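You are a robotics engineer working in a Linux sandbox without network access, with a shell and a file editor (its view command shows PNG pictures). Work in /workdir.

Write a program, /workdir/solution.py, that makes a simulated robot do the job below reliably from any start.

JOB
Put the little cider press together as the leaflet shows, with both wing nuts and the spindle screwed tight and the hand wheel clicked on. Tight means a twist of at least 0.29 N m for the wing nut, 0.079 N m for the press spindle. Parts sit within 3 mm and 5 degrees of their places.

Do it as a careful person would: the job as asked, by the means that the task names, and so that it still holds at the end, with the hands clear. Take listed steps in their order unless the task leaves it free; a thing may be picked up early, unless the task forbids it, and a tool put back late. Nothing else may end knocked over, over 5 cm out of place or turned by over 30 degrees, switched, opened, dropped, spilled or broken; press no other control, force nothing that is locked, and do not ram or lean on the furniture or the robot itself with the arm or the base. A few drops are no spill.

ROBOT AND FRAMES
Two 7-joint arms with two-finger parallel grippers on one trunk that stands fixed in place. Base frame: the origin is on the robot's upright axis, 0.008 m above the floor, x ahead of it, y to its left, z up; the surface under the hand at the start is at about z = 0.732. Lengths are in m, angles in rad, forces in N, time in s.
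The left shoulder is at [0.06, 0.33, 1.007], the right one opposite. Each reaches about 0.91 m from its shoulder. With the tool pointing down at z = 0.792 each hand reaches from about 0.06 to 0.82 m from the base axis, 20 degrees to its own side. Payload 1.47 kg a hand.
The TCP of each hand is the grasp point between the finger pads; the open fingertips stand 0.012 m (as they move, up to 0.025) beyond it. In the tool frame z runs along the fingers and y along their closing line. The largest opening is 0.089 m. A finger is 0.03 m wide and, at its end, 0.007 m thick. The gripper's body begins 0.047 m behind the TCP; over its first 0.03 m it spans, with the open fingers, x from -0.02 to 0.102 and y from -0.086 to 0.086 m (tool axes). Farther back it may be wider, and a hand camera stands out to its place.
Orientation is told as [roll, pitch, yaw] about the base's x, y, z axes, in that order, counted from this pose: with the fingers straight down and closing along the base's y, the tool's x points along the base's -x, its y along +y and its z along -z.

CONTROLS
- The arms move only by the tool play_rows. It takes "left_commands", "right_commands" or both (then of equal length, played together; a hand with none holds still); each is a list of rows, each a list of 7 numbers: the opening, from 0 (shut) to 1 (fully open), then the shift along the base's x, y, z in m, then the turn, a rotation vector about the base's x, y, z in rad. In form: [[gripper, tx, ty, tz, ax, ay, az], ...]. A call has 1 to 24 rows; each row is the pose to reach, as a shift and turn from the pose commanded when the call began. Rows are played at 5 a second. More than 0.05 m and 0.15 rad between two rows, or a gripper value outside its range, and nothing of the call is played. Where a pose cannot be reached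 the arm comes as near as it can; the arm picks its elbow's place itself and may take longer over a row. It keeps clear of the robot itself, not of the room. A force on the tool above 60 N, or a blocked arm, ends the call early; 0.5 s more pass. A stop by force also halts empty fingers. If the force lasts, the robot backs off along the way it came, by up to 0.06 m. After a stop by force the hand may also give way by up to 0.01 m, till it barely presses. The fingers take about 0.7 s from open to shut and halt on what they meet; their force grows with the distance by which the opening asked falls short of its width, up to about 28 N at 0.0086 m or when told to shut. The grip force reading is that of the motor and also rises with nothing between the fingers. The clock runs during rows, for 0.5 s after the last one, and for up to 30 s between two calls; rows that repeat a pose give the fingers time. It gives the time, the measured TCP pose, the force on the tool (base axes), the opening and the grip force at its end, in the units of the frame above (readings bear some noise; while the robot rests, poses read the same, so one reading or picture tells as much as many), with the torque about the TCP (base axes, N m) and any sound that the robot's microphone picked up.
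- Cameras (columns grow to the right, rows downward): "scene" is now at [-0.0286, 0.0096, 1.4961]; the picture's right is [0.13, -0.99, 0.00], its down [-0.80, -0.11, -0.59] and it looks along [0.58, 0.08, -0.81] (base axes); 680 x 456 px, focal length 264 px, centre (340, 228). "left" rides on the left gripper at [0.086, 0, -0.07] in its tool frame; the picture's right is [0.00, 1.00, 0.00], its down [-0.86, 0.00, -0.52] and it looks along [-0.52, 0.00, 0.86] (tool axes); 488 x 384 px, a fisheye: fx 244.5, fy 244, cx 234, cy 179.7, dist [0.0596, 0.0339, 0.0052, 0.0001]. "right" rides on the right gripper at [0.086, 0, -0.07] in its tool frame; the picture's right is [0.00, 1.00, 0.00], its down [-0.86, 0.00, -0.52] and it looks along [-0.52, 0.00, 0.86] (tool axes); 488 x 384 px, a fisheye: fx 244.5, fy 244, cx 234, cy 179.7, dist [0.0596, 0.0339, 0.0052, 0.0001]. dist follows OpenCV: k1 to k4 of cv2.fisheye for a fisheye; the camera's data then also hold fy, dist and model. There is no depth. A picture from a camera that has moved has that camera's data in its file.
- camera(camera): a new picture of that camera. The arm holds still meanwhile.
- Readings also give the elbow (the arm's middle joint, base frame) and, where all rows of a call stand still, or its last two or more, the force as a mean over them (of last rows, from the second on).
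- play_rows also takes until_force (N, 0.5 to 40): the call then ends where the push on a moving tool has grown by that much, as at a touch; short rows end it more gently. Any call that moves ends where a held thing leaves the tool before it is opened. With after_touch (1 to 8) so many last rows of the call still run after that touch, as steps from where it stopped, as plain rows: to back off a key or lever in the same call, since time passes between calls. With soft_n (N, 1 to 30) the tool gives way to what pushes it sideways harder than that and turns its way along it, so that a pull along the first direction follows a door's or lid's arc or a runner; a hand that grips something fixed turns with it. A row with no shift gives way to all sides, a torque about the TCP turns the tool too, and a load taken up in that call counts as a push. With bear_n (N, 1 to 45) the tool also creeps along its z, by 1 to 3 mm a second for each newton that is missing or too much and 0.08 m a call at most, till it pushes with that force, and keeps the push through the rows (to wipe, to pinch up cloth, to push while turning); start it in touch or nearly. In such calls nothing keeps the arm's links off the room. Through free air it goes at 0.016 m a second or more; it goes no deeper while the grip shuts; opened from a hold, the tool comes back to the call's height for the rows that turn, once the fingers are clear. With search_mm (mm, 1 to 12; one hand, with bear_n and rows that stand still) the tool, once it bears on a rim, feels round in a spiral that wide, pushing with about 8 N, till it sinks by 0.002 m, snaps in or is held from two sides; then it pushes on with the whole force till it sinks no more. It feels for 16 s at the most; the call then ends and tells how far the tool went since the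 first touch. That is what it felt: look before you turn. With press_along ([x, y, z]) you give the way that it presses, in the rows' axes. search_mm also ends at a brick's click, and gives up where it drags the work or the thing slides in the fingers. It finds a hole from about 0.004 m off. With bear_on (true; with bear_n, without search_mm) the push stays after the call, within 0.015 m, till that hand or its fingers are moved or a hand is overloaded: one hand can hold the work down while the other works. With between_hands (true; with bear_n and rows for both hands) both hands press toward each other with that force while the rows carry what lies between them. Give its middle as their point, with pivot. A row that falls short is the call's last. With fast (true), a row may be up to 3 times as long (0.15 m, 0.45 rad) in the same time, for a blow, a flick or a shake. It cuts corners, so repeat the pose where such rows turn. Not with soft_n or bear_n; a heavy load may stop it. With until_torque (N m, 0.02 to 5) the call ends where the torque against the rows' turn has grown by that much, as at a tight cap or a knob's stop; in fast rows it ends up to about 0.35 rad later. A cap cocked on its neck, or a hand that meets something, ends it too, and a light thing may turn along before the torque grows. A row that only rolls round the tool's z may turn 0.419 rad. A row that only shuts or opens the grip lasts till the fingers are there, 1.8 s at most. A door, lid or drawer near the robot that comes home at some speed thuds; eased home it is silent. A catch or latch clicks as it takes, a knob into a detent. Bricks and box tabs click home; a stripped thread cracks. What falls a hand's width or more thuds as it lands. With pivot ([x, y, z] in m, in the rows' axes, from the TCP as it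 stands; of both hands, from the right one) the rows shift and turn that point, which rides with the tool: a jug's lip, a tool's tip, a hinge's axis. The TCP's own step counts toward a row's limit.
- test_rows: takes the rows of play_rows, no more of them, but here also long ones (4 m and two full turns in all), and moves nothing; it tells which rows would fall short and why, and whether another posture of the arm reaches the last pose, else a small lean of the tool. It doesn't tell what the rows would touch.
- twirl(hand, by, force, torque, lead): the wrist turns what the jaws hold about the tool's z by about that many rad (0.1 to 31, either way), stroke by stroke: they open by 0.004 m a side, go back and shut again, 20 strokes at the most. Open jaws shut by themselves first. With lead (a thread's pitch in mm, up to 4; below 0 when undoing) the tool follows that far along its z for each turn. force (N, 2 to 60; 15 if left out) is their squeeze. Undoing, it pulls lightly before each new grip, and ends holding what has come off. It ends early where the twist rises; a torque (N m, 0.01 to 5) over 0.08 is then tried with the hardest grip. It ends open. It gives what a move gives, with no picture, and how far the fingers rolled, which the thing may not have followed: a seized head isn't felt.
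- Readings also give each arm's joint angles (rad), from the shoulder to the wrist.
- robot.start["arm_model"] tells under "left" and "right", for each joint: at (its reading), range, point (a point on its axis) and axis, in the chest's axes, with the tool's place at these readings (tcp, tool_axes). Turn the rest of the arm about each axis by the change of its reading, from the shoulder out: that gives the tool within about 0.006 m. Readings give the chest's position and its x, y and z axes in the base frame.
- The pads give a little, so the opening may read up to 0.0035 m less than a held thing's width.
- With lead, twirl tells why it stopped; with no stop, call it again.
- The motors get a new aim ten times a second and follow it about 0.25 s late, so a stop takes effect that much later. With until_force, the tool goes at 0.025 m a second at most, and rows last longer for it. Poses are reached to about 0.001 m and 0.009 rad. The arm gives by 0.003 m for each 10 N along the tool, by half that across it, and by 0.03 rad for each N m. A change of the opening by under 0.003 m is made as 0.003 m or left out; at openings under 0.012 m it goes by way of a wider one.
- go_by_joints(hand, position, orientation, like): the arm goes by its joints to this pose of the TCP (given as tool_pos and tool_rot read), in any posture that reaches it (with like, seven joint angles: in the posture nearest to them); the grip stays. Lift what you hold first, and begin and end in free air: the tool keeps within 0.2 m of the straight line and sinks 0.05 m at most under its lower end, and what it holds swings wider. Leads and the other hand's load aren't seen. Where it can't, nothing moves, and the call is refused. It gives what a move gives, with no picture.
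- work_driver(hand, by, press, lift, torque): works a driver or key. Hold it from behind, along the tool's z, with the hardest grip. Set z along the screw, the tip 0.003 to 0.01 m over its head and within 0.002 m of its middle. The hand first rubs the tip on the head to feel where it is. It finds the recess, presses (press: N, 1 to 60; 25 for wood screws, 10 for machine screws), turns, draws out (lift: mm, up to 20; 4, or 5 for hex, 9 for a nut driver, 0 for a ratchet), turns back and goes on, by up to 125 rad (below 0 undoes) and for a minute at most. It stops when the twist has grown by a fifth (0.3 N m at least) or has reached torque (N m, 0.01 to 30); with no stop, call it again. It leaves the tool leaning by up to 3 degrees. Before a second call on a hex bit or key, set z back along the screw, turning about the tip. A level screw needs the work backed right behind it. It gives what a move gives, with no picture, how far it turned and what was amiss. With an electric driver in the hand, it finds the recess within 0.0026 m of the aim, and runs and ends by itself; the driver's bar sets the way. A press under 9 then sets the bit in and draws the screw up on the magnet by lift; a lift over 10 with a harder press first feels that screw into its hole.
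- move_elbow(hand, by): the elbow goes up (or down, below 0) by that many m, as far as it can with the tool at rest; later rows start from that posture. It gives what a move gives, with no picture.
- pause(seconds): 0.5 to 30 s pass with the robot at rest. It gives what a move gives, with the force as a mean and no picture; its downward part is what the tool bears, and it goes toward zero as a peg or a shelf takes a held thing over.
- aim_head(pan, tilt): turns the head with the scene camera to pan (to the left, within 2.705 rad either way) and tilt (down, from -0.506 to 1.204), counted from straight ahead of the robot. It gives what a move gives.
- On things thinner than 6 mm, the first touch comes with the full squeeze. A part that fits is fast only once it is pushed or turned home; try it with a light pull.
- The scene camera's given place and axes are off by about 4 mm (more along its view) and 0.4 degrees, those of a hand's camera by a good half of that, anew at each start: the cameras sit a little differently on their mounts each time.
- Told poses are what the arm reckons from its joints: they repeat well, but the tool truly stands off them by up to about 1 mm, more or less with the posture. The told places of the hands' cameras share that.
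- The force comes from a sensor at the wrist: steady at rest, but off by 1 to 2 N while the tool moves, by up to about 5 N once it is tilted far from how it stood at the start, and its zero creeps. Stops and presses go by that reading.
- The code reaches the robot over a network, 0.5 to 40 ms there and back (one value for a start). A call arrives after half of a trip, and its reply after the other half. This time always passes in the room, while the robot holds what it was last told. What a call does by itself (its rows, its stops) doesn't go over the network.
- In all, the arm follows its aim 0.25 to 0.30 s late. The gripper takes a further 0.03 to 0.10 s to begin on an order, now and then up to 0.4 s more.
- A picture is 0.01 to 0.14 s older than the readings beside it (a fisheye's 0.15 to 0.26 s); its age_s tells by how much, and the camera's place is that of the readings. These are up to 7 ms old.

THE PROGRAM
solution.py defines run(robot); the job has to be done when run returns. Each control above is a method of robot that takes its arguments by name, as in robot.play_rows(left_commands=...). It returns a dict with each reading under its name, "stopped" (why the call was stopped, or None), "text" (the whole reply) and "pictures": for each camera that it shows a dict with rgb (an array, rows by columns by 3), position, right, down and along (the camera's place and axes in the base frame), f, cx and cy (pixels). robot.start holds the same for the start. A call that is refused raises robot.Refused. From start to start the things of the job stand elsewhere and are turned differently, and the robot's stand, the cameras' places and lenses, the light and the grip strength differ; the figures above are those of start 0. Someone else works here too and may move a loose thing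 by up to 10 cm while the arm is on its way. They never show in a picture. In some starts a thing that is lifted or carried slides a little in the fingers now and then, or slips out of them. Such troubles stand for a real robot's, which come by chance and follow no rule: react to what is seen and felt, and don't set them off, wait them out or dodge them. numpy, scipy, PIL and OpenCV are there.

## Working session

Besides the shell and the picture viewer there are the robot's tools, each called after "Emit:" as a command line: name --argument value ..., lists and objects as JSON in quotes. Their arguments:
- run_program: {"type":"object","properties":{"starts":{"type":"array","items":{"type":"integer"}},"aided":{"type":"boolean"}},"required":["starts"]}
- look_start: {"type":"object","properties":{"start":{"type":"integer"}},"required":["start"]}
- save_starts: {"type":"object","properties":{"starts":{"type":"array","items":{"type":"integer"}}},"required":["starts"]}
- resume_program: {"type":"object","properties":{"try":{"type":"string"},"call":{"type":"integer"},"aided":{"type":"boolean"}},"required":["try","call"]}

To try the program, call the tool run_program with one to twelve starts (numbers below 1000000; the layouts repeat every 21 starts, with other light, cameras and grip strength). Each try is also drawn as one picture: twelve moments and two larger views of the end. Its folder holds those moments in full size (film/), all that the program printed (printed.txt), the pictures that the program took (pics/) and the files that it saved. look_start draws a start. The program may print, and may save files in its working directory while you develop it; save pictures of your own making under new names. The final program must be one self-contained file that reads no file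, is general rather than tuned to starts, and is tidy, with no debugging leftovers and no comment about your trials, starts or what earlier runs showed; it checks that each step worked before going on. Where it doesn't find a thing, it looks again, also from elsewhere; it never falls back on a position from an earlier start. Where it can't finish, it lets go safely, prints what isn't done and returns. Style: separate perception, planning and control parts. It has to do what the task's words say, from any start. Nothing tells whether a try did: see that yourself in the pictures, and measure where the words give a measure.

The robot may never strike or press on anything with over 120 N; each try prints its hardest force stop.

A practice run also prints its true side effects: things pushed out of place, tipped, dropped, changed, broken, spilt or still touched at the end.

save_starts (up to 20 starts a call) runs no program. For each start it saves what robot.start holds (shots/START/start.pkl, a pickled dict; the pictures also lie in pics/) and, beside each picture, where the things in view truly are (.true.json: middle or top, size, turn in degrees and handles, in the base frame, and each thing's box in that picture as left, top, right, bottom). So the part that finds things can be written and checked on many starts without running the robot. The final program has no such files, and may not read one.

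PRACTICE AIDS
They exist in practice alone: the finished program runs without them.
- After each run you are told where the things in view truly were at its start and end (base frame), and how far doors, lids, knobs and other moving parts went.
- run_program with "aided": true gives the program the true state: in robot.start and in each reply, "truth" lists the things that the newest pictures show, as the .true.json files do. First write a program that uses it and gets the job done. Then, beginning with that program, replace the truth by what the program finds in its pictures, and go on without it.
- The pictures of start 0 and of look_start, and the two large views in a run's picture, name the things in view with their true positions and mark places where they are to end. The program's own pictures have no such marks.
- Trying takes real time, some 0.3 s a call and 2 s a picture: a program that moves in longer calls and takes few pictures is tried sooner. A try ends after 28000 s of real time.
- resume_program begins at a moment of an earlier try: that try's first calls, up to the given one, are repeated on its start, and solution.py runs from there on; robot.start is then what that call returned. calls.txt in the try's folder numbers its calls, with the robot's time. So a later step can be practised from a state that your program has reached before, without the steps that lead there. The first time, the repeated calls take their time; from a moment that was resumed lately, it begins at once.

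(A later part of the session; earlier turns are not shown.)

```bash
cd /workdir && cat src/60_*.py src/62_*.py src/64_*.py src/66_*.py
```

```text
# ======================================================================================
# Planning
# ======================================================================================

class Kinematics:
    """Foresees the joint angles of one arm, taking its elbow to stay above the line from shoulder to wrist."""

    def __init__(self, start, side):
        model = start["arm_model"][side]
        chest = pose(start["chest position"], np.array(start["chest axes"]).T)
        self.reference = np.array(model["at"])
        self.limits = np.array(model["range"])
        self.points = carry(chest, model["point"])
        self.axes = unit(np.array(model["axis"]) @ chest[:3, :3].T)
        self.tool = chest @ pose(model["tcp"], Rotation.from_matrix(np.array(model["tool_axes"]).T).as_matrix())
        self.shoulder = self.points[0]
        self.roll_sense = np.sign(self.axes[6] @ self.tool[:3, 2])
        self.twists = np.zeros((7, 4, 4))
        self.twists[:, :3, :3] = np.cross(np.eye(3), self.axes[:, None])
        self.twists[:, :3, 3] = np.cross(self.points, self.axes)

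    def _forward(self, angles):
        """Tool poses and joint axes (points and directions) for a list of postures."""
        turned = (angles - self.reference).T[..., None, None]
        links = np.eye(4) + np.sin(turned) * self.twists[:, None] + (1 - np.cos(turned)) * (self.twists @ self.twists)[:, None]
        frames = np.array(list(itertools.accumulate(links, np.matmul)))
        points = np.einsum("jnab,jb->nja", frames[..., :3, :3], self.points) + frames[..., :3, 3].transpose(1, 0, 2)
        return frames[-1] @ self.tool, points, np.einsum("jnab,jb->nja", frames[..., :3, :3], self.axes)

    def postures(self, goals):
        """Joint angles for a list of tool poses, and by how many rad each stays clear of a limit or a stretch."""
        goals = np.asarray(goals)
        wrists = goals[:, :3, 3] - 0.24 * goals[:, :3, 2] - self.shoulder
        angles = np.tile([0.0, 0.1, 0.0, 1.7, 0.0, 1.2, 0.0], (len(goals), 1))
        angles[:, 0] = np.arctan2(wrists[:, 1], wrists[:, 0]) * np.sign(self.axes[0, 2])
        frames, _, axes = self._forward(angles)
        angles[:, 6] = np.arctan2(np.sum(np.cross(frames[:, :3, 0], goals[:, :3, 0]) * axes[:, 6], 1),
                                  np.sum(frames[:, :3, 0] * goals[:, :3, 0], 1))
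        joints = [0, 1, 3, 4, 5, 6]
        for _ in range(16):
            frames, points, axes = self._forward(angles)
            turns = Rotation.from_matrix(goals[:, :3, :3] @ frames[:, :3, :3].transpose(0, 2, 1)).as_rotvec()
            errors = np.hstack([goals[:, :3, 3] - frames[:, :3, 3], 0.3 * turns])
            if np.abs(errors).max() < 1e-4:
                break
            effects = np.concatenate([np.cross(axes, frames[:, None, :3, 3] - points), 0.3 * axes], 2)[:, joints]
            step = np.linalg.solve(effects @ effects.transpose(0, 2, 1) + 1e-4 * np.eye(6),
                                   effects @ errors[..., None])[..., 0]
            angles[:, joints] += step * np.minimum(1, 0.5 / np.maximum(np.abs(step).max(1, keepdims=True), 1e-9))
            angles[:, 3] = np.maximum(angles[:, 3], 0.45)
        angles[:, 6] = wrap(angles[:, 6])
        ease = np.min([(angles - self.limits[:, 0]).min(1) - 0.15, (self.limits[:, 1] - angles).min(1) - 0.15,
                       angles[:, 3] - 0.58, angles[:, 5] - 0.22, 2.1 - np.abs(angles[:, 4])], axis=0)
        return angles, np.where(np.abs(errors).max(1) < 1e-3, ease, -1.0)

    def ease(self, goals):
        return self.postures(goals)[1] if len(goals) else np.zeros(0)

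    def follows(self, path, roll):
        """Tells whether the arm, its last joint now at roll, can run through the poses within its limits."""
        angles, ease = self.postures(path)
        rolls = np.unwrap(angles[:, 6])
        rolls += 2 * PI * round((roll - rolls[0]) / (2 * PI))
        easy = ease > np.clip(ease[0] - 0.02, -0.14, 0)
        begins = np.argmax(easy)
        return bool(begins < 10 and easy[begins:].all() and abs(rolls[-1]) < PI
                    and np.abs(np.diff(angles[begins:, :6], axis=0)).max(initial=0) < 0.8)

    def within_reach(self, path):
        """The poses, each drawn level toward or away from the shoulder as far as the arm needs it."""
        path = np.array(path)
        wrists = (path[:, :3, 3] - 0.24 * path[:, :3, 2] - self.shoulder) * (1, 1, 0)
        inward = unit(wrists) * np.sign(0.45 - np.linalg.norm(wrists, axis=1, keepdims=True))
        hard = np.arange(len(path))
        for step in (0.005, 0.01, 0.015, 0.02, 0.03, 0.04, 0.06):
            hard = hard[self.ease(path[hard]) <= 0]
            path[hard, :3, 3] += inward[hard] * step
        return list(path)


class Relief:
    """A height map of the things on the table, to keep the hand and its load clear of them."""

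    CELL, CORNER, SIZE = 1.5 * MM, np.array([0.1, -0.8]), (660, 1140)
    MARGINS = np.array([0, 1.5, 3, 4.5, 7.5, 12, 18]) * MM

    def __init__(self, table, placed):
        self.table = table
        heights = np.full(self.SIZE, table, np.float32)
        hulls = [carry(frame, hull) for shape, frame in placed for hull in shape.hulls]
        for hull in sorted(hulls, key=lambda points: points[:, 2].max()):
            cells = np.round((hull[:, :2] - self.CORNER) / self.CELL * 16).astype(np.int32)
            cv2.fillConvexPoly(heights, cv2.convexHull(cells[:, ::-1].copy()), float(hull[:, 2].max()), shift=4)
        kernels = itertools.cycle(cv2.getStructuringElement(kind, (3, 3)) for kind in (cv2.MORPH_RECT, cv2.MORPH_CROSS))
        layers = [heights]
        for steps in np.round(np.diff(self.MARGINS) / self.CELL).astype(int):
            for _ in range(steps):
                heights = cv2.dilate(heights, next(kernels))
            layers.append(heights)
        self.layers = np.array(layers).reshape(len(layers), -1)

    def room(self, poses, points, headroom=0.5 * MM):
        """For each pose the sideways gap between its points and all they don't clear; negative on a hit."""
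        poses = np.asarray(poses, np.float32)
        places = points.astype(np.float32) @ poses[:, :3, :3].transpose(0, 2, 1) + poses[:, None, :3, 3]
        cells = np.clip(np.round((places[..., :2] - self.CORNER) / self.CELL).astype(int), 0, np.array(self.SIZE) - 1)
        cells, heights = cells[..., 0] * self.SIZE[1] + cells[..., 1], places[..., 2] - headroom
        which, point = np.nonzero(heights < self.layers[-1][cells])
        passed = np.full(len(poses), len(self.MARGINS))
        np.minimum.at(passed, which, np.sum(heights[which, point] >= self.layers[:, cells[which, point]], axis=0))
        return np.concatenate([[-1.0], self.MARGINS])[passed]


@functools.lru_cache(maxsize=64)
def hand_points(opening):
    """Points all over the hand, in the tool frame; they lie closest on the fingers."""
    points = []
    for index, (low, high) in enumerate(hand_boxes(opening)):
        spacing = 6 * MM if index < 8 else 11 * MM if low[2] > -0.2 else 25 * MM
        axes = [np.linspace(a, b, math.ceil((b - a) / spacing) + 1) for a, b in zip(low, high)]
        grid = np.stack(np.meshgrid(*axes), -1).reshape(-1, 3)
        points.append(grid[np.sum((grid == low) | (grid == high), axis=1) >= 2 - (grid[:, 2] == high[2])])
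    return np.vstack(points)


def straight(start, end, step=0.04, angle=0.13):
    """Poses along the straight way from start to end, without the start itself."""
    twist = difference(start, end)
    count = max(1, math.ceil(max(norm(twist[:3]) / step, norm(twist[3:]) / angle)))
    return [nudged(start, twist * (i + 1) / count) for i in range(count)]


def tilt_and_yaw(frame):
    """Splits a tool's orientation into a level turn vector and the yaw that it has when hanging straight."""
    upright = aligned(frame, -Z)
    return difference(upright, frame)[3:], heading(-upright[:3, 0])


def sweep(start, end, spin):
    """Poses from start to end, without the start, on which the tool yaws by the given angle."""
    (tilt, yaw), (last_tilt, _) = tilt_and_yaw(start), tilt_and_yaw(end)
    way = end[:3, 3] - start[:3, 3]
    count = max(1, math.ceil(max(norm(way) / 0.035, math.hypot(spin, norm(last_tilt - tilt)) / 0.125)))
    return [nudged(tool_pose(start[:3, 3], yaw + spin * t), np.concatenate([way * t, tilt + (last_tilt - tilt) * t]))
            for t in np.arange(1, count + 1) / count]


def halved(path):
    """The poses with one more halfway between each two."""
    return [frame for start, end in zip(path, path[1:]) for frame in (nudged(start, difference(start, end) / 2), end)]


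def above(frame, other):
    """Tells whether two poses differ only in their height."""
    return np.abs(raised(frame, other[2, 3] - frame[2, 3]) - other).max() < 1e-4


def lowest(frame, points):
    return float((points @ frame[2, :3]).min() + frame[2, 3])


CRUISE = 0.13


def plan_route(kinematics, relief, start, roll, goal, points):
    """A way up, across and down from start to goal, on which the points keep clear of everything.

    Where the arm can, it crosses higher than any loose thing stands.
    """
    spin = wrap(tilt_and_yaw(goal)[1] - tilt_and_yaw(start)[1])
    level = max(start[2, 3], goal[2, 3])
    cruise = relief.table + CRUISE + max(frame[2, 3] - lowest(frame, points) for frame in (start, goal))
    heights = [None, *np.arange(level, 1.25, 0.02)]
    lofty = heights if cruise < level else np.arange(cruise, 1.25, 0.02)
    for margin, headroom, choice in ((17 * MM, 18 * MM, lofty), (17 * MM, 18 * MM, heights), (4 * MM, 8 * MM, heights)):
        for height, angle in itertools.product(choice, (spin, spin - math.copysign(2 * PI, spin))):
            first, last = (frame if height is None else raised(frame, height - frame[2, 3]) for frame in (start, goal))
            across = [first] + sweep(first, last, angle)
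            if relief.room(across, points, headroom).min() < margin:
                continue
            corners = [start] + kinematics.within_reach(straight(start, first) + across + straight(last, goal)[:-1]) + [goal]
            path = [frame for a, b in zip(corners, corners[1:]) for frame in straight(a, b, 0.045, 0.14)]
            aside = [frame for frame in halved(path) if not (above(frame, start) or above(frame, goal))]
            if (kinematics.follows([start] + path, roll)
                    and (not aside or relief.room(aside, points, headroom).min() >= margin)):
                return path
    raise Trouble("no free way leads there")


class Layout:
    """What is known of the table: the pan, the parts mounted on it, and everything else."""

    def __init__(self):
        self.table = 0.742
        self.pan = None
        self.mounted = []
        self.things = []

    def named(self, name):
        return [thing for thing in self.things if thing.name == name]

    def press(self):
        """The shape of the pan with all that is mounted on it."""
        shape = Shape().join(PAN)
        for part in self.mounted:
            shape.join(part.shape, part.frame, edges=part.name not in ("nut", "plate"))
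        return shape

    def placed(self, without=(), press=True):
        placed = [(thing.shape, thing.frame) for thing in self.things if thing not in without and not thing.lost]
        if press and self.pan is not None:
            placed.append((self.press(), self.pan))
        return placed

    def relief(self, without=(), press=True):
        """The height map; while the pan is not found, anything as high as its posts may stand anywhere."""
        return Relief(self.table + (POST_TOP if self.pan is None else 0), self.placed(without, press))

    def around(self, thing):
        """The thing's neighbours, as a shape that may hide a part of it."""
        shape = Shape()
        for other, frame in self.placed([thing]):
            if norm(frame[:2, 3] - thing.position[:2]) < 0.2:
                shape.join(other, frame, edges=False)
        return shape

    def vacancy(self, without=(), press=True):
        """A test whether a point is clear of all that is known and higher than the board."""
        relief = self.relief(without, press)
        return lambda point: relief.room([shift(*point[:2], self.table + 0.012)], np.zeros((1, 3)))[0] >= 0


class Grasp:
    """A way to take a part: the tool's pose, the width between the pads, and the openings before and after."""

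    def __init__(self, tool, width, opening, cost=0.0, release=None, mounts=True):
        self.tool, self.width, self.opening, self.cost = tool, width, opening, cost
        self.release, self.mounts = release or opening, mounts


def pinch(point, yaw, lean, width, drop, offset=0.0):
    """The tool pose at which the pads close on the point, their lowest corner drop below it."""
    sin, cos = abs(math.sin(lean)), math.cos(lean)
    inset = min(0.015, 1.5 * drop / (cos + 1.5 * sin))
    depth = (drop - inset * sin) / cos
    return tool_pose(point, yaw, lean) @ shift(np.sign(lean) * (0.015 - inset) + offset, 0, depth - fingertip(width))


AROUND = np.arange(24) * PI / 12


def round_grasps(frame, height, width, drops, leans):
    return [Grasp(frame @ pinch((0, 0, height), yaw, lean, width, drop), width, width + 0.018,
                  abs(lean) + 100 * (drops[0] - drop))
            for yaw in AROUND for lean in leans for drop in drops]


def stave_grasps(frame):
    return [Grasp(frame @ pinch((0, 0, 0.092), yaw, lean, STAVE_THICKNESS, 0.014, offset), STAVE_THICKNESS, 0.024,
                  0.8 * abs(lean) + 30 * abs(offset), release=0.016)
            for yaw in (PI / 2, -PI / 2) for lean in (-0.2, -0.1, 0, 0.1, 0.2, 0.3, 0.4)
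            for offset in np.array([-12, -8, -4, -2, 0, 2, 4, 8, 12]) * MM]


def hoop_grasps(frame):
    return [Grasp(frame @ around @ pinch((0.0685, 0, 0.016), yaw, 0, 0.016, 0.008), 0.016, 0.034, release=0.026)
            for around in turns(12) for yaw in (PI / 2, -PI / 2)]


def beam_grasps(frame):
    return [Grasp(frame @ pinch((0, 0, 0.012), yaw, lean, BEAM_WIDTH, drop), BEAM_WIDTH, opening,
                  2 * abs(lean) + 100 * (0.0105 - drop) + 20 * (0.048 - opening))
            for yaw in (0, PI) for lean in (0, 0.15, 0.3) for drop in (0.0105, 0.007) for opening in (0.048, 0.038)]


LEANS = (-0.45, -0.3, -0.15, 0, 0.15, 0.3, 0.45, 0.6, 0.75, 0.9)


def lying_grasps(point, direction, width, drops, openings, leans=LEANS, mounts=True):
    """Grasps of a lying part, the fingers closing level and square to the direction."""
    return [Grasp(pinch(point, heading(direction) + side, lean, width, drop, offset), width, opening,
                  0.5 * abs(lean) + 100 * (drops[0] - drop) + 50 * abs(offset) + 40 * (openings[0] - opening),
                  mounts=mounts)
            for side in (0, PI) for lean in leans
            for drop in drops for opening in openings for offset in ((0, -8 * MM, 8 * MM) if lean == 0 else (0,))]


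def nut_grasps(frame):
    """A lying nut is mounted when held by both wing tips; if one of them is down, the fingers scrape the table."""
    dip = abs(frame[2, 0]) * NUT_SPAN / 2
    tips, across = carry(frame, (0, 0, 0.017)) - dip * Z, np.cross(frame[:3, 0], Z)
    drops, leans = ([0.0078, 0.005], LEANS) if dip < 3 * MM else ([0.004, 0.003, 0.002, 0.001], [0])
    return (lying_grasps(tips, across, NUT_SPAN * norm(frame[:2, 0]), drops, [0.06, 0.054], leans)
            + lying_grasps(carry(frame, (0, 0, 0.0116)), frame[:3, 0], 0.0232, [0.0078, 0.005], [0.038, 0.031], mounts=False))


def grasps(thing):
    """All ways to take a part; some only serve to lay it elsewhere."""
    frame = thing.frame
    if thing.name == "plate":
        return round_grasps(frame, 0.014, 0.016, [0.007], [0, 0.25])
    if thing.name == "ram":
        return round_grasps(frame, 0.105, 0.025, [0.018], [0, 0.2, 0.4])
    if thing.name == "wheel":
        return round_grasps(frame, 0.011, 2 * WHEEL_RADIUS, [0.0095, 0.006], [0, 0.25, 0.5, 0.7])
    if thing.name == "spindle":
        return lying_grasps(carry(frame, (0, 0, 0.008)), frame[:3, 2], 0.0288, [0.0125, 0.009, 0.004], [0.046, 0.038])
    return {"stave": stave_grasps, "hoop": hoop_grasps, "beam": beam_grasps, "nut": nut_grasps}[thing.name](frame)


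HOVER, APPROACH = 0.04, 0.012


def load_points(opening, shape=None, hold=None):
    """Points all over the hand and what it holds, in the tool frame."""
    points = hand_points(round(opening, 3))
    return points if shape is None else np.vstack([points, carry(hold, np.vstack([shape.points, *shape.hulls]))])


def grasp_room(relief, tools, openings):
    """The gap that the hand leaves at each tool pose, with the opening that belongs to it."""
    room = np.zeros(len(tools))
    for opening in set(openings):
        chosen = np.array(openings) == opening
        room[chosen] = relief.room(np.array(tools)[chosen], load_points(opening), -0.4 * MM)
    return room


def rate(room, ease):
    """How good a tool pose is that leaves the given gap and lets the arm work with the given ease."""
    return np.where((room >= 0) & (ease > 0), 1.5 * np.sqrt(np.clip(room / 0.0075, 0, 1)) + 2 * np.minimum(ease, 0.45), -99)


class Transfer:
    """A plan to take a part with a grasp and to bring it to a place."""

    def __init__(self, thing, grasp, place, score):
        self.thing, self.grasp, self.place, self.score = thing, grasp, place, score


def rate_grasps(layout, kinematics, thing, options):
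    tools = [grasp.tool for grasp in options]
    room = np.minimum(grasp_room(layout.relief(), tools, [grasp.opening for grasp in options]),
                      grasp_room(layout.relief([thing]), tools, [grasp.width for grasp in options]))
    ease = np.minimum(kinematics.ease(tools), kinematics.ease([raised(tool, HOVER + 0.02) for tool in tools]))
    return rate(room, ease) - [grasp.cost for grasp in options]


def rate_places(relief, kinematics, tools, openings, depth):
    """Rates tool poses at which a part is let go; the camera should look down on the work."""
    tools, openings = np.array(tools), np.array(openings)
    ease, room = kinematics.ease(tools), np.full(len(tools), -1.0)
    ease[ease > 0] = np.minimum(ease[ease > 0], kinematics.ease([raised(tool, depth + 0.03) for tool in tools[ease > 0]]))
    room[ease > 0] = grasp_room(relief, tools[ease > 0], list(openings[ease > 0]))
    return rate(room, ease) + 1.5 * np.minimum(tools[:, 2, 0] - tools[:, 2, 2], 1.0)


def plan_transfer(layout, kinematics, thing, places, depth, to_mount=True):
    """The best way for an arm to bring the part to one of the places, lowering it by depth, or None."""
    options = grasps(thing)
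    scores = rate_grasps(layout, kinematics, thing, options)
    numbers = [i for i in np.argsort(-scores) if scores[i] > -9 and (options[i].mounts or not to_mount)]
    pairs = list(itertools.product(numbers[:70], places))
    if not pairs:
        return None
    relief, to_part = layout.relief([thing]), inverse(thing.frame)
    tools = [place @ to_part @ options[i].tool for i, place in pairs]
    totals = rate_places(relief, kinematics, tools, [options[i].release for i, _ in pairs], depth)
    totals += [scores[i] for i, _ in pairs]
    for best in np.argsort(-totals)[:12]:
        number, place = pairs[best]
        if totals[best] < -9:
            break
        start, goal = raised(options[number].tool, HOVER), raised(tools[best], depth + APPROACH)
        points = load_points(options[number].width, thing.shape, inverse(options[number].tool) @ thing.frame)
        try:
            plan_route(kinematics, relief, start, kinematics.postures([start])[0][0, 6], goal, points)
        except Trouble:
            continue
        return Transfer(thing, options[number], place, totals[best])
    return None


def plan_turning(kinematics, part, height, thread):
    """The best upright tool pose for screwing a part home with the fingertips at the height, and its score."""
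    centre = (*part[:2, 3], height + fingertip(thread.width))
    tools = [tool_pose(centre, heading(around[:3, 0]) + heading(part[:3, 0])) for around in turns(thread.count)]
    angles, ease = kinematics.postures(tools)
    scores = np.where(ease > 0, np.minimum(ease, 0.5) - 0.1 * np.abs(kinematics.roll_sense * angles[:, 6] + PI / 2), -99)
    return tools[int(np.argmax(scores))], scores.max()


def footprint(shape, frame):
    """The convex outline of a shape from above."""
    return cv2.convexHull(carry(frame, np.vstack(shape.hulls))[:, :2].astype(np.float32))


def gap(outline, other):
    """The distance between two convex outlines; zero if they overlap."""
    if cv2.intersectConvexConvex(outline, other)[0] > 0:
        return 0.0
    return min(abs(cv2.pointPolygonTest(a, tuple(map(float, corner)), True))
               for a, b in ((outline, other), (other, outline)) for corner in b[:, 0])


def spare_places(layout, thing, side, keep_clear=()):
    """Free places near an arm where the part can lie, clear of the given outlines as well."""
    sign = 1 if side == "left" else -1
    outlines = [footprint(*item) for item in layout.placed([thing])] + list(keep_clear)
    spots = [shift(x, sign * y, layout.table) for x in np.arange(0.33, 0.7, 0.03) for y in np.arange(0.12, 0.56, 0.03)]
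    spots.sort(key=lambda spot: norm(spot[:2, 3] - (0.47, sign * 0.33)))
    places = []
    for border in (0.05, 0.03, 0.012):
        for spot, around in itertools.product(spots, turns(8)):
            place = spot @ around @ thing.kind.rest
            outline = footprint(thing.shape, place)
            (near, right), (_, left) = outline[:, 0].min(0), outline[:, 0].max(0)
            if near > 0.28 and right > -0.48 and left < 0.64 and all(gap(outline, other) > border for other in outlines):
                places.append(place)
            if len(places) >= 24:
                return places
    return places


def viewpoints(layout, kinematics, now, target, distance, count, variety=0.5):
    """Tool poses from which the hand's camera sees the target well, each from another side."""
    sight = carry(turn(Y, -0.42), Z * distance) + (0.086, 0, -0.07)
    options = np.array([tool_pose(target, yaw, lean) @ pose(-sight - Z * extra)
                        for yaw in AROUND for lean in (0.0, 0.2, 0.4, 0.6, 0.8) for extra in (0, 0.04, 0.08, 0.14)])
    eyes = options[:, :3, :3] @ (0.086, 0, -0.07) + options[:, :3, 3] - target
    room = layout.relief().room(options, load_points(FULL_OPENING), 0.025)
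    scores = rate(room - 0.015, kinematics.ease(options)) + 2 * unit(eyes)[:, 2]
    scores += 0.3 * options[:, :3, 1] @ now[:3, 1] - 3 * np.linalg.norm(eyes, axis=1) / distance
    chosen = []
    while len(chosen) < count and scores.max() > -50:
        best = int(np.argmax(scores))
        chosen.append(options[best])
        scores -= 1.5 * np.exp(-np.sum((unit(eyes) - unit(eyes[best])) ** 2, 1) / 0.45 ** 2)
        scores -= variety * np.exp(-np.sum((options[:, :3, 1] - options[best, :3, 1]) ** 2, 1))
    return chosen


def plan_pan_place(layout, shoulders):
    """Where to draw the pan so that both arms reach all of it; also its track and the parts that lie in it."""
    now, shape = layout.pan, layout.press()
    outlines = [(thing, footprint(thing.shape, thing.frame)) for thing in layout.things]
    here, best = footprint(shape, now), None
    spots = [now[:2, 3], *itertools.product(np.arange(0.44, 0.6, 0.015), np.arange(-0.075, 0.1, 0.015))]
    for spot in spots:
        place = pose((*spot, now[2, 3]), now[:3, :3])
        way = norm(place[:3, 3] - now[:3, 3])
        track = cv2.convexHull(np.vstack([here, footprint(shape, place)]))
        leaving = cv2.convexHull(np.vstack([footprint(shape, moved(now, (place - now)[:3, 3] * 0.2)), footprint(shape, place)]))
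        posts = carry(place, [(-POST_OFFSET, 0, 0), (POST_OFFSET, 0, 0)])[:, :2]
        blockers = [thing for thing, outline in outlines
                    if way > 0 and gap(leaving, outline) < min(0.012, gap(here, outline) + MM)
                    or thing.name in PARTS and np.linalg.norm(posts - thing.position[:2], axis=1).min() < 0.1]
        stretch = max(norm(place[:2, 3] - shoulder[:2]) for shoulder in shoulders)
        cost = (12 * max(0.0, stretch - 0.56) + way + 0.25 * (way > 0)
                + sum(0.6 if thing.name in PARTS else 20 for thing in blockers))
        if best is None or cost < best[0]:
            best = cost, place, track, blockers
    return best[1:]


def plan_drag(layout, kinematics, place):
    """The first and last tool pose for drawing the pan by its ring with shut fingers, and a score."""
    start, end = layout.pan[:3, 3], place[:3, 3]
    ahead = unit(end - start)
    angles = list(itertools.product(AROUND, (0.0, 0.2)))
    firsts = [pinch(start + 0.02 * ahead + Z * RING_TOP, yaw, lean, 0, 0.013) for yaw, lean in angles]
    lasts = [moved(first, end - start + 0.022 * ahead) for first in firsts]
    room = np.minimum(layout.relief().room(firsts, load_points(0)), layout.relief(press=False).room(lasts, load_points(0)))
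    ease = np.min([kinematics.ease(tools) for tools in (firsts, lasts, [raised(tool, 0.12) for tool in firsts])], axis=0)
    scores = rate(room, ease) + [abs(bearing(yaw) @ ahead) - 2 * lean for yaw, lean in angles]
    for best in np.argsort(-scores)[:12]:
        if scores[best] > -9 and kinematics.follows(straight(firsts[best], lasts[best]), kinematics.postures([firsts[best]])[0][0, 6]):
            return scores[best], firsts[best], lasts[best]
    return -99, None, None
```

```bash
cd /workdir && cat src/70_*.py src/72_*.py
```

```text
# ======================================================================================
# Control
# ======================================================================================

ROLL_LIMIT = 2.95


class Arm:
    """One arm with its hand and camera."""

    def __init__(self, robot, side, readings):
        self.robot, self.side, self.readings = robot, side, readings
        self.kinematics = Kinematics(robot.start, side)
        self.asked = self.opening
        self.correction = np.eye(4)
        self.settled = False
        self.sounds = ""

    def _reading(self, name):
        return self.readings[f"{self.side}_{name}"]

    @property
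    def pose(self):
        axes = Rotation.from_euler("xyz", self._reading("tool_rot")).as_matrix() @ np.diag([-1.0, 1.0, -1.0])
        return pose(self._reading("tool_pos"), axes)

    @property
    def opening(self):
        return self._reading("grip_width")

    @property
    def roll(self):
        return self._reading("joint angles")[6]

    @property
    def roll_left(self):
        """How far the tool can still turn clockwise, as seen from behind."""
        return ROLL_LIMIT - self.kinematics.roll_sense * self.roll

    @property
    def force(self):
        return np.array(self._reading("wrist_force"))

    @property
    def torque(self):
        return np.array(self._reading("torque"))

    def call(self, control, **arguments):
        try:
            reply = getattr(self.robot, control)(**arguments)
        except self.robot.Refused as refusal:
            raise Trouble(f"{control} was refused: {refusal}") from refusal
        self.readings.update({name: value for name, value in reply.items() if name != "pictures"})
        self.sounds += str(reply.get("heard", ""))
        return reply

    def play(self, poses, **options):
        """Runs through the poses and returns the last reply; a stop ends the run early."""
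        grip = float(np.clip(self.asked / FULL_OPENING, 0, 1))
        reference = self.pose
        for first in range(0, len(poses), 24):
            chunk = poses[first:first + 24]
            rows = [[grip, *map(float, difference(reference, goal))] for goal in chunk]
            reply = self.call("play_rows", **{f"{self.side}_commands": rows}, **options)
            reference = chunk[-1]
            if reply["stopped"]:
                break
        self.settled = len(poses) > 1 and np.allclose(poses[-1], poses[-2]) and not reply["stopped"]
        return reply

    def move(self, goal, step=0.04, angle=0.13, **options):
        return self.play(straight(self.pose, goal, step, angle), **options)

    def twist(self, angle, sink=0.0, hold=0, **options):
        """Turns the tool clockwise about the upright while it sinks, then holds it for so many rows."""
        count = math.ceil(angle / 0.148)
        poses = [nudged(self.pose, np.array([0, 0, -sink, 0, 0, -angle]) * (i + 1) / count) for i in range(count)]
        return self.play(poses + poses[-1:] * hold, **options)

    def rest(self, rows=2, **options):
        return self.play([self.pose] * rows, **options)

    def grip(self, opening):
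        """Asks for an opening, waits for the fingers and returns the opening that they reached."""
        self.asked = opening
        self.rest(4)
        return self.opening

    def settle_at(self, goal, point=(0, 0, 0), tolerance=0.4 * MM):
        """Closes in on the goal until the given point of the tool is there as exactly as the arm allows."""
        for _ in range(3):
            miss = carry(goal, point) - carry(self.pose, point)
            if norm(miss * (1, 1, 0.5)) < tolerance and norm(difference(self.pose, goal)[3:]) < 0.012:
                break
            self.play(straight(self.pose, goal, 0.02) + [goal])

    def look(self):
        if not self.settled:
            self.rest(2)
        picture = self.call("camera", camera=self.side)["pictures"][self.side]
        return View(picture, self.correction, self.pose, self.opening)


class Hand(Arm):
    """An arm that knows the table, and what it holds."""

    def __init__(self, robot, side, readings, layout):
        super().__init__(robot, side, readings)
        self.layout = layout
        self.load = None
        self.grasp = None
        sign = 1 if side == "left" else -1
        self.parking = tool_pose((0.33, sign * 0.56, 1.06), PI + sign * 0.7)
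        self.junction = tool_pose((0.42, sign * 0.3, 1.1), PI)

    def points(self):
        if self.load is None:
            return load_points(self.asked)
        return load_points(self.grasp.width, self.load.shape, self.load.frame)

    def play(self, poses, **options):
        reply = super().play(poses, **options)
        if self.load is not None and (self.opening < self.grasp.width / 2 or "left the tool" in str(reply["stopped"])):
            thing, self.load = self.load, None
            thing.frame, thing.lost = self.pose @ thing.frame, True
            self.layout.things.append(thing)
            raise Trouble(f"the {thing.name} has slipped out of the fingers")
        return reply

    def is_near(self, goal):
        twist = difference(self.pose, goal)
        return norm(twist[:3]) < 5 * MM and norm(twist[3:]) < 0.04

    def route(self, goal):
        """A free way to the goal, if need be by way of the junction."""
        plan = functools.partial(plan_route, self.kinematics, self.layout.relief(), points=self.points())
        try:
            return plan(self.pose, self.roll, goal)
        except Trouble:
            roll = self.kinematics.postures([self.junction])[0][0, 6]
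            return plan(self.pose, self.roll, self.junction) + plan(self.junction, roll, goal)

    def travel(self, goal, opening=None):
        """Goes to the goal clear of everything, feeling its way once it is down among the loose things."""
        if opening is not None:
            self.asked = min(self.asked, opening)
        for _ in range(3):
            points, path = self.points(), self.route(goal)
            brisk = list(path)
            while len(brisk) > 1 and above(brisk[-2], goal) and lowest(brisk[-1], points) < self.layout.table + CRUISE - 0.02:
                brisk.pop()
            reply = self.play(brisk + brisk[-1:])
            if not reply["stopped"] and len(brisk) < len(path) and self.is_near(brisk[-1]):
                reply = self.move(goal, 0.02, until_force=7)
            if reply["stopped"]:
                raise Surprise(f"the {self.side} arm was stopped: {reply['stopped']}")
            if self.is_near(goal):
                break
        else:
            raise Trouble(f"the {self.side} arm falls short")
        if opening is not None and opening > self.asked:
            self.grip(opening)

    def rise(self, height, step=0.02):
        self.play(straight(self.pose, raised(self.pose, height), step) + [raised(self.pose, height)])

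    def lower(self, goal, force, beyond=0.0):
        """Feels its way down to the goal, or so far beyond it, and returns how far above the goal it stopped."""
        self.move(raised(goal, -beyond), 2.5 * MM, until_force=force)
        return self.pose[2, 3] - goal[2, 3]

    def park(self):
        if not self.is_near(self.parking):
            self.travel(self.parking)

    def look_at(self, target, distance, count, variety=0.5):
        """Pictures of the target from several sides."""
        views = []
        for goal in viewpoints(self.layout, self.kinematics, self.pose, target, distance, count + 2, variety):
            if len(views) < count and self.can_reach(goal):
                self.travel(goal, None if self.load else FULL_OPENING)
                views.append(self.look())
        if not views:
            raise Trouble(f"the {self.side} camera finds no place to look from")
        return views

    def can_reach(self, goal):
        try:
            return bool(self.route(goal))
        except Trouble:
            return False

    def pick(self, thing, grasp):
        """Takes the thing, after a last look from right above."""
        self.travel(raised(grasp.tool, HOVER), grasp.opening)
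        thing.doubtful = True
        shape = thing.shape.amid(thing.frame, self.layout.around(thing))
        fit = fit_resting([self.look()], thing.kind, thing.frame, 1.5 * MM, (6, 4, 3, 2, 1.5), shape)
        if fit.support < 0.25:
            raise Trouble(f"the {thing.name} is not where it was")
        goal = level_change(thing.frame, fit.frame) @ grasp.tool
        thing.frame = fit.frame
        self.settle_at(raised(goal, HOVER - 0.012), tolerance=0.8 * MM)
        if self.lower(goal, 5) > 2 * MM:
            raise Surprise(f"the fingers met something on their way to the {thing.name}")
        self.settle_at(goal, tolerance=0.9 * MM)
        if abs(self.grip(0) - grasp.width) > 4 * MM:
            self.grip(grasp.opening)
            raise Trouble(f"the fingers did not get hold of the {thing.name}")
        self.layout.things.remove(thing)
        thing.frame = inverse(self.pose) @ thing.frame
        self.load, self.grasp = thing, grasp
        self.rise(HOVER - 0.01)

    def release(self):
        """Lets go of the load, rises clear of it and returns it at the pose where it was left."""
        thing, self.load = self.load, None
        thing.frame = self.pose @ thing.frame
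        self.layout.things.append(thing)
        self.grip(self.grasp.release)
        self.rise(HOVER)
        return thing

    def check_hold(self):
        """Looks how the load now sits in the fingers, and returns the picture."""
        view = self.look()
        fit = fit_held(view, self.load.shape, self.load.frame)
        if fit.support > 0.25:
            self.load.frame = fit.frame
        return view

    def set_down(self, place):
        self.travel(raised(place @ inverse(self.load.frame), 0.02))
        self.check_hold()
        self.lower(place @ inverse(self.load.frame), 3, 8 * MM)
        self.release()

    def insert(self, seat, place):
        """Guides the load into its seat; place is the pose on the pan at which it is to be let go."""
        layout = self.layout
        self.travel(raised(layout.pan @ place @ inverse(self.load.frame), seat.depth + APPROACH))
        for _ in range(4):
            view = self.check_hold()
            hidden = layout.press().join(self.load.shape, inverse(layout.pan) @ view.tool @ self.load.frame, edges=False)
            fit = fit_press([view], hidden, layout.pan)
            if fit.support < 0.25:
                raise Surprise("the pan is not where it was")
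            layout.pan = fit.frame
            goal = layout.pan @ place @ inverse(self.load.frame)
            self.settle_at(raised(goal, seat.depth + 4 * MM), self.load.position)
            enough = min(seat.depth / 2, 6 * MM)
            if self.lower(goal, 5, 0.02) > enough:
                self.rest(8, bear_n=10, search_mm=4, press_along=[0, 0, -1])
            if self.pose[2, 3] - goal[2, 3] <= enough:
                return
            self.move(raised(goal, seat.depth + APPROACH), 0.01)
        raise Trouble(f"the {self.load.name} does not go in")

    def drag_pan(self, first, last, place):
        """Draws the pan to the place with shut fingers inside its ring, from the first tool pose to the last."""
        self.travel(first, 0)
        self.move(last, 0.008, bear_n=3)
        self.layout.pan = moved(place, (self.pose - last)[:3, 3] * (1, 1, 0))
        self.move(moved(self.pose, 0.02 * unit(first[:3, 3] - last[:3, 3]) + 0.004 * Z), 0.01)

    def screw_tight(self, part, tool):
        """Screws the part, which stands under the tool pose, home by half turns until it is tight."""
        thread = THREADS[part.name]
        if self.lower(tool, 4) > 2 * MM:
            raise Trouble(f"the fingers do not get down around the {part.name}")
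        self.settle_at(tool)
        for _ in range(24):
            zero = self.torque[2]
            if abs(self.grip(0) - thread.width) > 4 * MM:
                self.grip(thread.opening)
                raise Trouble(f"the fingers did not get hold of the {part.name}")
            reply = self.twist(min(PI, self.roll_left), MM, until_torque=thread.onset)
            tight = bool(reply["stopped"]) and self.tighten(zero + thread.twist)
            self.grip(thread.opening)
            if tight:
                return self.rise(HOVER)
            self.wind_back(tool[:3, 3])
        raise Trouble(f"the {part.name} does not get tight")

    def tighten(self, twist):
        """Turns on in small steps and tells whether the twist was reached."""
        for _ in range(min(30, int(self.roll_left / 0.035))):
            self.twist(0.035, hold=2)
            if self.torque[2] >= twist:
                return True
        return False

    def wind_back(self, centre):
        """Turns the open hand back by half a turn, if the wrist has the room for it."""
        yaw, angle = tilt_and_yaw(self.pose)[1], PI * (self.roll_left + PI < 2 * ROLL_LIMIT)
        self.play([tool_pose(centre, yaw + angle * min(i / 8, 1)) for i in range(1, 10)], fast=True)

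    def has_clicked(self):
        return "snap" in self.sounds or "click" in self.sounds

    def press_on(self, top, forces):
        """Presses down on a point with shut fingers, harder and harder until a click is heard."""
        tools = [tool_pose(top + Z * fingertip(0), yaw) for yaw in AROUND]
        scores = rate_places(self.layout.relief(), self.kinematics, [raised(tool, 0.01) for tool in tools], [0] * len(tools), 0)
        tool = tools[int(np.argmax(scores - [norm(difference(self.pose, tool)[3:]) for tool in tools]))]
        self.travel(raised(tool, 0.02), 0)
        self.lower(tool, 3, 0.01)
        self.sounds = ""
        for force in forces:
            if not self.has_clicked():
                self.rest(8, bear_n=force)
        self.rise(HOVER)
```

```bash
cd /workdir && cat src/78_*.py src/80_*.py; cat dev/dbg.py dev/resume.py dev/build.py dev/ed.py
```

```text
SURVEY = {"right": [(0.45, -0.36, 0.0), (0.68, -0.33, 0.0), (0.64, -0.1, 0.3), (0.42, -0.08, 0.3)],
          "left": [(0.45, 0.5, 0.0), (0.66, 0.36, 0.0), (0.45, 0.25, 0.0)]}


class Crew:
    """Both hands, one of them at work at a time, and the ways in which they look for things."""

    def __init__(self, robot):
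        self.layout, readings = Layout(), dict(robot.start)
        self.hands = {side: Hand(robot, side, readings, self.layout) for side in ("left", "right")}

    def hand(self, side):
        """The hand of that side, with the other one out of its way."""
        self.hands["left" if side == "right" else "right"].park()
        return self.hands[side]

    def sides_for(self, position):
        return ("left", "right") if position[1] > 0 else ("right", "left")

    def look_at(self, target, distance, count):
        return self.hand(self.sides_for(target)[0]).look_at(target, distance, count)

    def overview(self):
        """Looks the whole table over; at first this also shows roughly how the cameras sit."""
        views = []
        for side, stations in SURVEY.items():
            hand, own = self.hand(side), []
            for goal in filter(hand.can_reach, (tool_pose((x, y, 1.02), PI + yaw, 0.54) for x, y, yaw in stations)):
                hand.travel(goal, FULL_OPENING)
                own.append(hand.look())
            correction = calibrate(own)[0] if own and self.layout.pan is None else np.eye(4)
            hand.correction = hand.correction @ correction
            views += [view.with_camera(view.frame @ correction) for view in own]
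        return Overview(views, (0.18, -0.62), (1.0, 0.8), 2 * MM)

    def survey(self):
        """Finds everything on the table for the first time."""
        layout, overview = self.layout, self.overview()
        fit = find_pan(overview)
        if fit.support < 0.4:
            raise Trouble("the pan is not to be seen")
        layout.pan, layout.table = fit.frame, fit.frame[2, 3]
        layout.things = [Thing(KINDS["leaflet"], find_leaflet(overview, layout.pan))]
        for name in ("rack", "board", "hoop", "ram", "plate", "beam", "wheel", "spindle", "nut", "nut"):
            frame = search(overview, KINDS[name], layout.table, layout.vacancy())[0].frame
            layout.things.append(Thing(KINDS[name], frame, RACK if name == "rack" else None))
            if name == "rack":
                layout.things += [Thing(KINDS["stave"], frame @ pocket) for pocket in POCKETS]

    def take_stock(self):
        """Looks the table over again and follows whatever has moved."""
        layout, overview = self.layout, self.overview()
        layout.pan = find_press(overview, layout.press(), layout.pan).frame
        for thing in layout.things:
            if thing.name in PARTS + ("board",) and not thing.lost:
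                views, shape = best_views(overview.views, thing.position), thing.shape.amid(thing.frame, layout.around(thing))
                if fit_resting(views, thing.kind, thing.frame, shape=shape).support < 0.28:
                    thing.frame = search(overview, thing.kind, layout.table, layout.vacancy([thing]))[0].frame
                    thing.doubtful = True

    def inspect(self, thing):
        """Looks at a thing from close by and tells whether it is there."""
        layout = self.layout
        views = self.look_at(thing.position, 0.19 if thing.kind.tint else 0.26, 2)
        fit = fit_closely(views, thing.kind, thing.frame, layout.table, layout.around(thing))
        thing.lost = fit.support < 0.3
        if not thing.lost:
            thing.frame, thing.doubtful = fit.frame, False
        return not thing.lost

    def locate(self, thing):
        """Makes sure of where a thing is. If it is gone, searches around its place and then all over the table."""
        if not thing.lost and (not thing.doubtful or self.inspect(thing)):
            return
        layout, last = self.layout, thing.frame
        centre = np.array([*last[:2, 3], layout.table])
        for everywhere in (False, True):
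            overview = self.overview() if everywhere else Overview(
                self.look_at(centre, 0.3, 3), centre[:2] - 0.18, centre[:2] + 0.18, 2 * MM)
            for fit in search(overview, thing.kind, layout.table, layout.vacancy([thing]))[:2]:
                thing.frame, thing.lost = fit.frame, False
                if fit.support > 0.22 and self.inspect(thing):
                    return
                thing.frame, thing.lost = last, True
        raise Trouble(f"the {thing.name} is not to be found")

    def gauge(self):
        """Finds exactly how both cameras sit and where the bare pan stands."""
        layout = self.layout
        for side in ("right", "left"):
            hand = self.hand(side)
            views = hand.look_at(layout.pan[:3, 3] + Z * RING_TOP, 0.25, 4, 3)
            rough = fit_pose(views, PAN, layout.pan, [8 * MM, 8 * MM, MM, 0, 0, 0.06], (14, 10, 6, 4, 3)).frame
            correction = calibrate(views, rough)[0]
            views = [view.with_camera(view.frame @ correction) for view in views]
            fit = fit_pose(views, PAN, rough, [2 * MM, 2 * MM, 2 * MM, 0, 0, 0.02], (4, 3, 2, 1.5))
            if fit.support < 0.45:
                raise Surprise("the pan is not where it should be")
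            hand.correction = hand.correction @ correction
            layout.pan, layout.table = fit.frame, fit.frame[2, 3]


# ======================================================================================
# The job
# ======================================================================================

class Job(Crew):
    """The steps of the leaflet."""

    def draw_pan_near(self):
        """Draws the pan to where both arms reach all of it, clearing its track first."""
        layout = self.layout
        place, track, blockers = plan_pan_place(layout, [hand.kinematics.shoulder for hand in self.hands.values()])
        for thing in blockers:
            self.locate(thing)
            self.lay_aside(thing, [track])
        plans = {side: plan_drag(layout, hand.kinematics, place) for side, hand in self.hands.items()}
        side = max(plans, key=lambda side: plans[side][0])
        if norm(place - layout.pan) > 0 and plans[side][0] > -9:
            self.hand(side).drag_pan(*plans[side][1:], place)
        self.gauge()

    def plan(self, thing, places_for, depth, to_mount=True):
        """A hand and its plan to bring the thing to one of the places for its side, or None."""
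        for side in self.sides_for(thing.position):
            plan = plan_transfer(self.layout, self.hands[side].kinematics, thing, places_for(side), depth, to_mount)
            if plan:
                return self.hand(side), plan
        return None, None

    def lay_aside(self, thing, keep_clear=()):
        hand, plan = self.plan(thing, lambda side: spare_places(self.layout, thing, side, keep_clear), 0.01, False)
        if plan is None:
            raise Surprise(f"the {thing.name} cannot be taken")
        hand.pick(thing, plan.grasp)
        hand.set_down(plan.place)

    def fetch(self, seat):
        """Takes a part for the seat; returns the hand and the pose on the pan to which it can bring the part."""
        layout = self.layout
        shoulders = [hand.kinematics.shoulder for hand in self.hands.values()]
        thing = min(layout.named(seat.name),
                    key=lambda thing: min(norm(thing.position - shoulder) for shoulder in shoulders) - thing.lost)
        for _ in range(3):
            self.locate(thing)
            hand, plan = self.plan(thing, lambda side: [layout.pan @ place for place in seat.places], seat.depth)
            if plan:
                place = inverse(layout.pan) @ plan.place
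                hand.pick(thing, plan.grasp)
                return hand, place
            self.lay_aside(thing)
        raise Trouble(f"the {thing.name} cannot be brought to its place")

    def mount(self, seat):
        """Sets a part into its seat and sees that it sits there."""
        layout = self.layout
        hand, place = self.fetch(seat)
        for listener in self.hands.values():
            listener.sounds = ""
        hand.insert(seat, place)
        thing = hand.release()
        expected = raised(thing.frame, -seat.fall)
        fit = fit_seated([hand.look()], thing.shape, expected, layout.around(thing))
        if not is_seated(fit, layout.pan @ seat.frame):
            fit = fit_seated(hand.look_at(expected[:3, 3], 0.2, 2), thing.shape, expected, layout.around(thing))
        if not is_seated(fit, layout.pan @ seat.frame):
            thing.frame, thing.lost = fit.frame, fit.support < 0.3
            raise Trouble(f"the {thing.name} does not sit in its place")
        layout.things.remove(thing)
        thing.frame = inverse(layout.pan) @ fit.frame
        layout.mounted.append(thing)

    def screw_tight(self):
        """Screws the part that was mounted last down onto the beam."""
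        layout, part = self.layout, self.layout.mounted[-1]
        thread, height = THREADS[part.name], layout.table + BEAM_TOP + 4 * MM
        frame = layout.pan @ part.frame
        side = max(self.hands, key=lambda side: plan_turning(self.hands[side].kinematics, frame, height, thread)[1]
                   - 0.15 * self.hands[side].is_near(self.hands[side].parking))
        hand = self.hand(side)
        hand.travel(raised(plan_turning(hand.kinematics, frame, height, thread)[0], HOVER + 0.01), thread.opening)
        fit = fit_screw([hand.look()], part.shape, frame)
        if fit.support < 0.3:
            raise Surprise(f"the {part.name} is not where it was")
        tool = plan_turning(hand.kinematics, fit.frame, height, thread)[0]
        hand.travel(raised(tool, HOVER))
        hand.screw_tight(part, tool)
        fit = fit_screw([hand.look()], part.shape, pose((*tool[:2, 3], layout.table + BEAM_TOP)))
        part.frame = inverse(layout.pan) @ fit.frame
        if fit.support < 0.3 or abs(part.position[2] - BEAM_TOP) > 3.5 * MM:
            raise Trouble(f"the {part.name} is tight but not down on the beam")

    def click_wheel_on(self):
        """Presses the wheel home, unless it has clicked as it was set on."""
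        layout, wheel = self.layout, self.layout.mounted[-1]
        if not any(hand.has_clicked() for hand in self.hands.values()):
            hand = self.hand("right")
            hand.press_on(carry(layout.pan @ wheel.frame, Z * WHEEL_HUB), (15, 25, 35, 45, 45))
            if not hand.has_clicked():
                raise Trouble("the wheel does not click on")

    def steps(self):
        yield "looking the table over", self.survey
        yield "drawing the pan near", self.draw_pan_near
        for seat in [PLATE_SEAT, *STAVE_SEATS, HOOP_SEAT, RAM_SEAT, BEAM_SEAT, *NUT_SEATS, SPINDLE_SEAT, WHEEL_SEAT]:
            yield f"mounting the {seat.name}", functools.partial(self.mount, seat)
            if seat.name in THREADS:
                yield f"screwing the {seat.name} tight", self.screw_tight
        yield "clicking the wheel on", self.click_wheel_on

    def put_back(self, hand):
        """Lays the hand's load onto a free place."""
        load, layout = hand.load, self.layout
        places = spare_places(layout, load, hand.side)
        tools = [place @ inverse(load.frame) for place in places]
        scores = rate_places(layout.relief(), hand.kinematics, tools, [hand.grasp.release] * len(tools), 0.01)
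        for best in np.argsort(-scores):
            if scores[best] > -9 and hand.can_reach(raised(tools[best], 0.02)):
                return hand.set_down(places[best])
        raise Trouble(f"there is no place to lay the {load.name} down")

    def recover(self, trouble):
        """Empties the hands and, after a surprise, looks again at everything."""
        for hand in self.hands.values():
            if lowest(hand.pose, hand.points()) < self.layout.table + 0.25:
                hand.rise(HOVER)
            if hand.load is not None:
                self.put_back(hand)
        if isinstance(trouble, Surprise) and self.layout.things:
            self.take_stock()

    def persist(self, step, attempts=6):
        """Does a step, trying again after a trouble; tells whether it is done."""
        trouble = None
        for _ in range(attempts):
            try:
                if trouble is not None:
                    self.recover(trouble)
                step()
                return True
            except Trouble as new_trouble:
                print(f"Trouble: {new_trouble}.")
                trouble = new_trouble
        return False

    def withdraw(self):
        self.recover(None)
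        for hand in self.hands.values():
            hand.park()


def run(robot):
    job = Job(robot)
    steps = list(job.steps())
    while steps and job.persist(steps[0][1]):
        steps.pop(0)
    if not job.persist(job.withdraw):
        print("The hands could not be withdrawn.")
    if steps:
        print("Not done: " + "; ".join(dict.fromkeys(label for label, _ in steps)) + ".")
    else:
        print("The cider press is put together.")
import pickle as _pk, time as _time, sys as _sys
np.set_printoptions(precision=1, suppress=True, linewidth=200)
_call, _look = Arm.call, Arm.look
_count = [0]; _t0 = _time.time(); _state = {}
def _dbg_call(self, control, **a):
    try: r = _call(self, control, **a)
    finally: _count[0] += 1
    notes = [l for l in r["text"].split("\n") if (l.split(":")[0] not in r or l.startswith(("stopped", "heard"))) and "joints allow" not in l and l != "taken" and "as much as was asked" not in l and not l.startswith("truth")]
    for l in notes:
        if "push on the tool grew" not in l and "force grew" not in l and "torque grew" not in l and "it sank and bears" not in l: print(f"   #{_count[0]} {self.side[0]} !", l[:330])
    if "search_mm" in a: print("   #%d search z %.1f" % (_count[0], self.pose[2, 3] * 1000))
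    if r.get("truth"): _state["truth"] = r["truth"]
    return r
def _dbg_look(self):
    v = _look(self); v.tag = f"v{_count[0]:04d}{self.side[0]}"
    _pk.dump(dict(frame=v.frame, tool=v.tool, opening=v.opening, picture=v.picture, correction=self.correction, truth=_state.get("truth")), open(v.tag + ".pkl", "wb"))
    return v
_init = View.__init__
def _dbg_init(self, picture, *a, **k):
    _init(self, picture, *a, **k); self.picture = picture
View.__init__ = _dbg_init
Arm.call, Arm.look = _dbg_call, _dbg_look
def say(a, tag=""):
    print(f"#{_count[0]}", tag, "p", a.pose[:3, 3] * 1000, "F", a.force, "T", (a.torque*100).round(), "w %.1f" % (a.opening * 1000), "gf", a._reading("grip_force"))
def show(tag, f):
    fr = getattr(f, "frame", f)
    print(tag, fr[:3, 3] * 1000, "x", (fr[:3, 0] * 1000).round(), "z", (fr[:3, 2] * 1000).round(), "" if fr is f else "sup %.2f n %d" % (f.support, f.count))
_depth = [0]
def _trace_fit(name, guess_at):
    inner = globals()[name]
    def outer(*a, **k):
        _depth[0] += 1
        try: f = inner(*a, **k)
        finally: _depth[0] -= 1
        if not _depth[0]:
            vs = a[0] if isinstance(a[0], list) else [a[0]] if isinstance(a[0], View) else []
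            g = f[0] if isinstance(f, list) and f else f
            if isinstance(g, Fit):
                d = difference(a[guess_at], g.frame) if guess_at is not None else None
                print("  ", name, a[1].name if len(a) > 1 and isinstance(a[1], Kind) else "", *[getattr(v, "tag", "?") for v in vs], "sup %.2f n %d" % (g.support, g.count), "at", g.frame[:3, 3] * 1000,
                      *(["d", d[:3] * 1000, np.degrees(d[3:])] if d is not None else ["scores", [round(x.score, 2) for x in f]] if isinstance(f, list) else []))
                _pk.dump((name, [getattr(v, "tag", "?") for v in vs], a[1].name if len(a) > 1 and isinstance(a[1], Kind) else None, a[guess_at] if guess_at is not None else None, g.frame, g.support), open("fits.pk", "ab"))
        return f
    globals()[name] = outer
for _n, _g in (("fit_pose", 2), ("fit_resting", 2), ("fit_closely", 2), ("fit_held", 2), ("fit_press", 2), ("fit_seated", 2), ("fit_screw", 2), ("find_press", 2), ("search", None), ("find_pan", None)):
    _trace_fit(_n, _g)
def _trace(cls, name, after):
    inner = getattr(cls, name)
    def outer(self, *a, **k):
        r = inner(self, *a, **k); after(self, a, k, r); return r
    setattr(cls, name, outer)
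_trace(Hand, "lower", lambda h, a, k, r: print("   #%d lower %.0fN left %.1f dxy" % (_count[0], a[1], r * 1000), (h.pose[:2, 3] - a[0][:2, 3]) * 1000, "F", h.force))
_trace(Arm, "grip", lambda h, a, k, r: a[0] == 0 and not _state.get("screwing") and print("   #%d shut %.1f F" % (_count[0], r * 1000), h.force, "tilt %.0f" % np.degrees(angle_between(h.pose[:3, 2], -Z))))
_screw, _twist = Hand.screw_tight, Arm.twist
def _dbg_screw(self, *a):
    _state["screwing"] = log = []
    log.append("")
    try: return _screw(self, *a)
    finally: print("   twists", *log, "tilt %.1f" % np.degrees(angle_between(self.pose[:3, 2], -Z))); _state["screwing"] = None
def _dbg_twist(self, angle, *a, **k):
    r = _twist(self, angle, *a, **k); _state.get("screwing", []).append(("S" if angle > .1 else "") + "%.0f" % (self.torque[2] * 100)); return r
Hand.screw_tight, Arm.twist = _dbg_screw, _dbg_twist
_calibrate = calibrate
def calibrate(*a):
    c, s = _calibrate(*a); print("   calibrate", difference(np.eye(4), c) * 1000, "%.2f" % s); return c, s
if "Job" in globals():
    _steps = Job.steps
    def _dbg_steps(self):
        for label, step in _steps(self):
            if any(w in label for w in globals().get("SKIP", ())): continue
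            def wrapped(label=label, step=step):
                h = self.hands["left"]; print("== #%d %s t=%.0f real=%.0f" % (_count[0], label, h.readings.get("time", 0), _time.time() - _t0), flush=True)
                _pk.dump(dict(layout=[self.layout.table, self.layout.pan, [(t.name, t.frame) for t in self.layout.mounted], [(t.name, t.frame, t.doubtful, t.lost) for t in self.layout.things]],
                              hands={s: (h.correction, h.asked) for s, h in self.hands.items()}, readings={k: v for k, v in h.readings.items() if k != "pictures"}, label=label, start={k: h.robot.start[k] for k in ("arm_model", "chest position", "chest axes")}), open("state%04d.pk" % _count[0], "wb"))
                return step()
            yield label, wrapped
    Job.steps = _dbg_steps
    _run = run
    def run(robot):
        _run(robot); print("." * 1500)
def restore(robot, path):
    s = _pk.load(open('/workdir/' + path, 'rb')); st = int(path.split('start')[1].split('/')[0]) % 21
    base = _pk.load(open('/workdir/shots/%d/start.pkl' % min(st, 19), 'rb'))
    robot.start = {**base, **s.get('start', {})}; job = Job(robot); L = job.layout
    L.table, L.pan = s['layout'][:2]
    def mk(n, f, *flags):
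        t = Thing(KINDS[n], f, RACK if n == 'rack' else None)
        if flags: t.doubtful, t.lost = flags
        return t
    L.mounted = [mk(*t) for t in s['layout'][2]]; L.things = [mk(*t) for t in s['layout'][3]]
    for side, h in job.hands.items(): h.correction, h.asked = s['hands'][side]
    job.hands['left'].call('pause', seconds=.5)
    return job
import glob,sys
def source(): return ''.join(open(f).read() for f in sorted(glob.glob('/workdir/src/*.py'))).rstrip('\n')+'\n'
if __name__=='__main__':
    s=source()
    for f in sys.argv[1:]: s+='\n\n'+open(f).read()
    open('/workdir/solution.py','w').write(s)
    compile(s,'solution.py','exec')
def sub(f,a,b,n=1):
    s=open(f).read(); assert s.count(a)>=1,(f,a); open(f,'w').write(s.replace(a,b) if n==0 else s.replace(a,b,n))
def cut(f,start,end,new=''):
    s=open(f).read(); a=s.index(start); b=s.index(end,a+1) if end else len(s); open(f,'w').write(s[:a]+new+s[b:])
```

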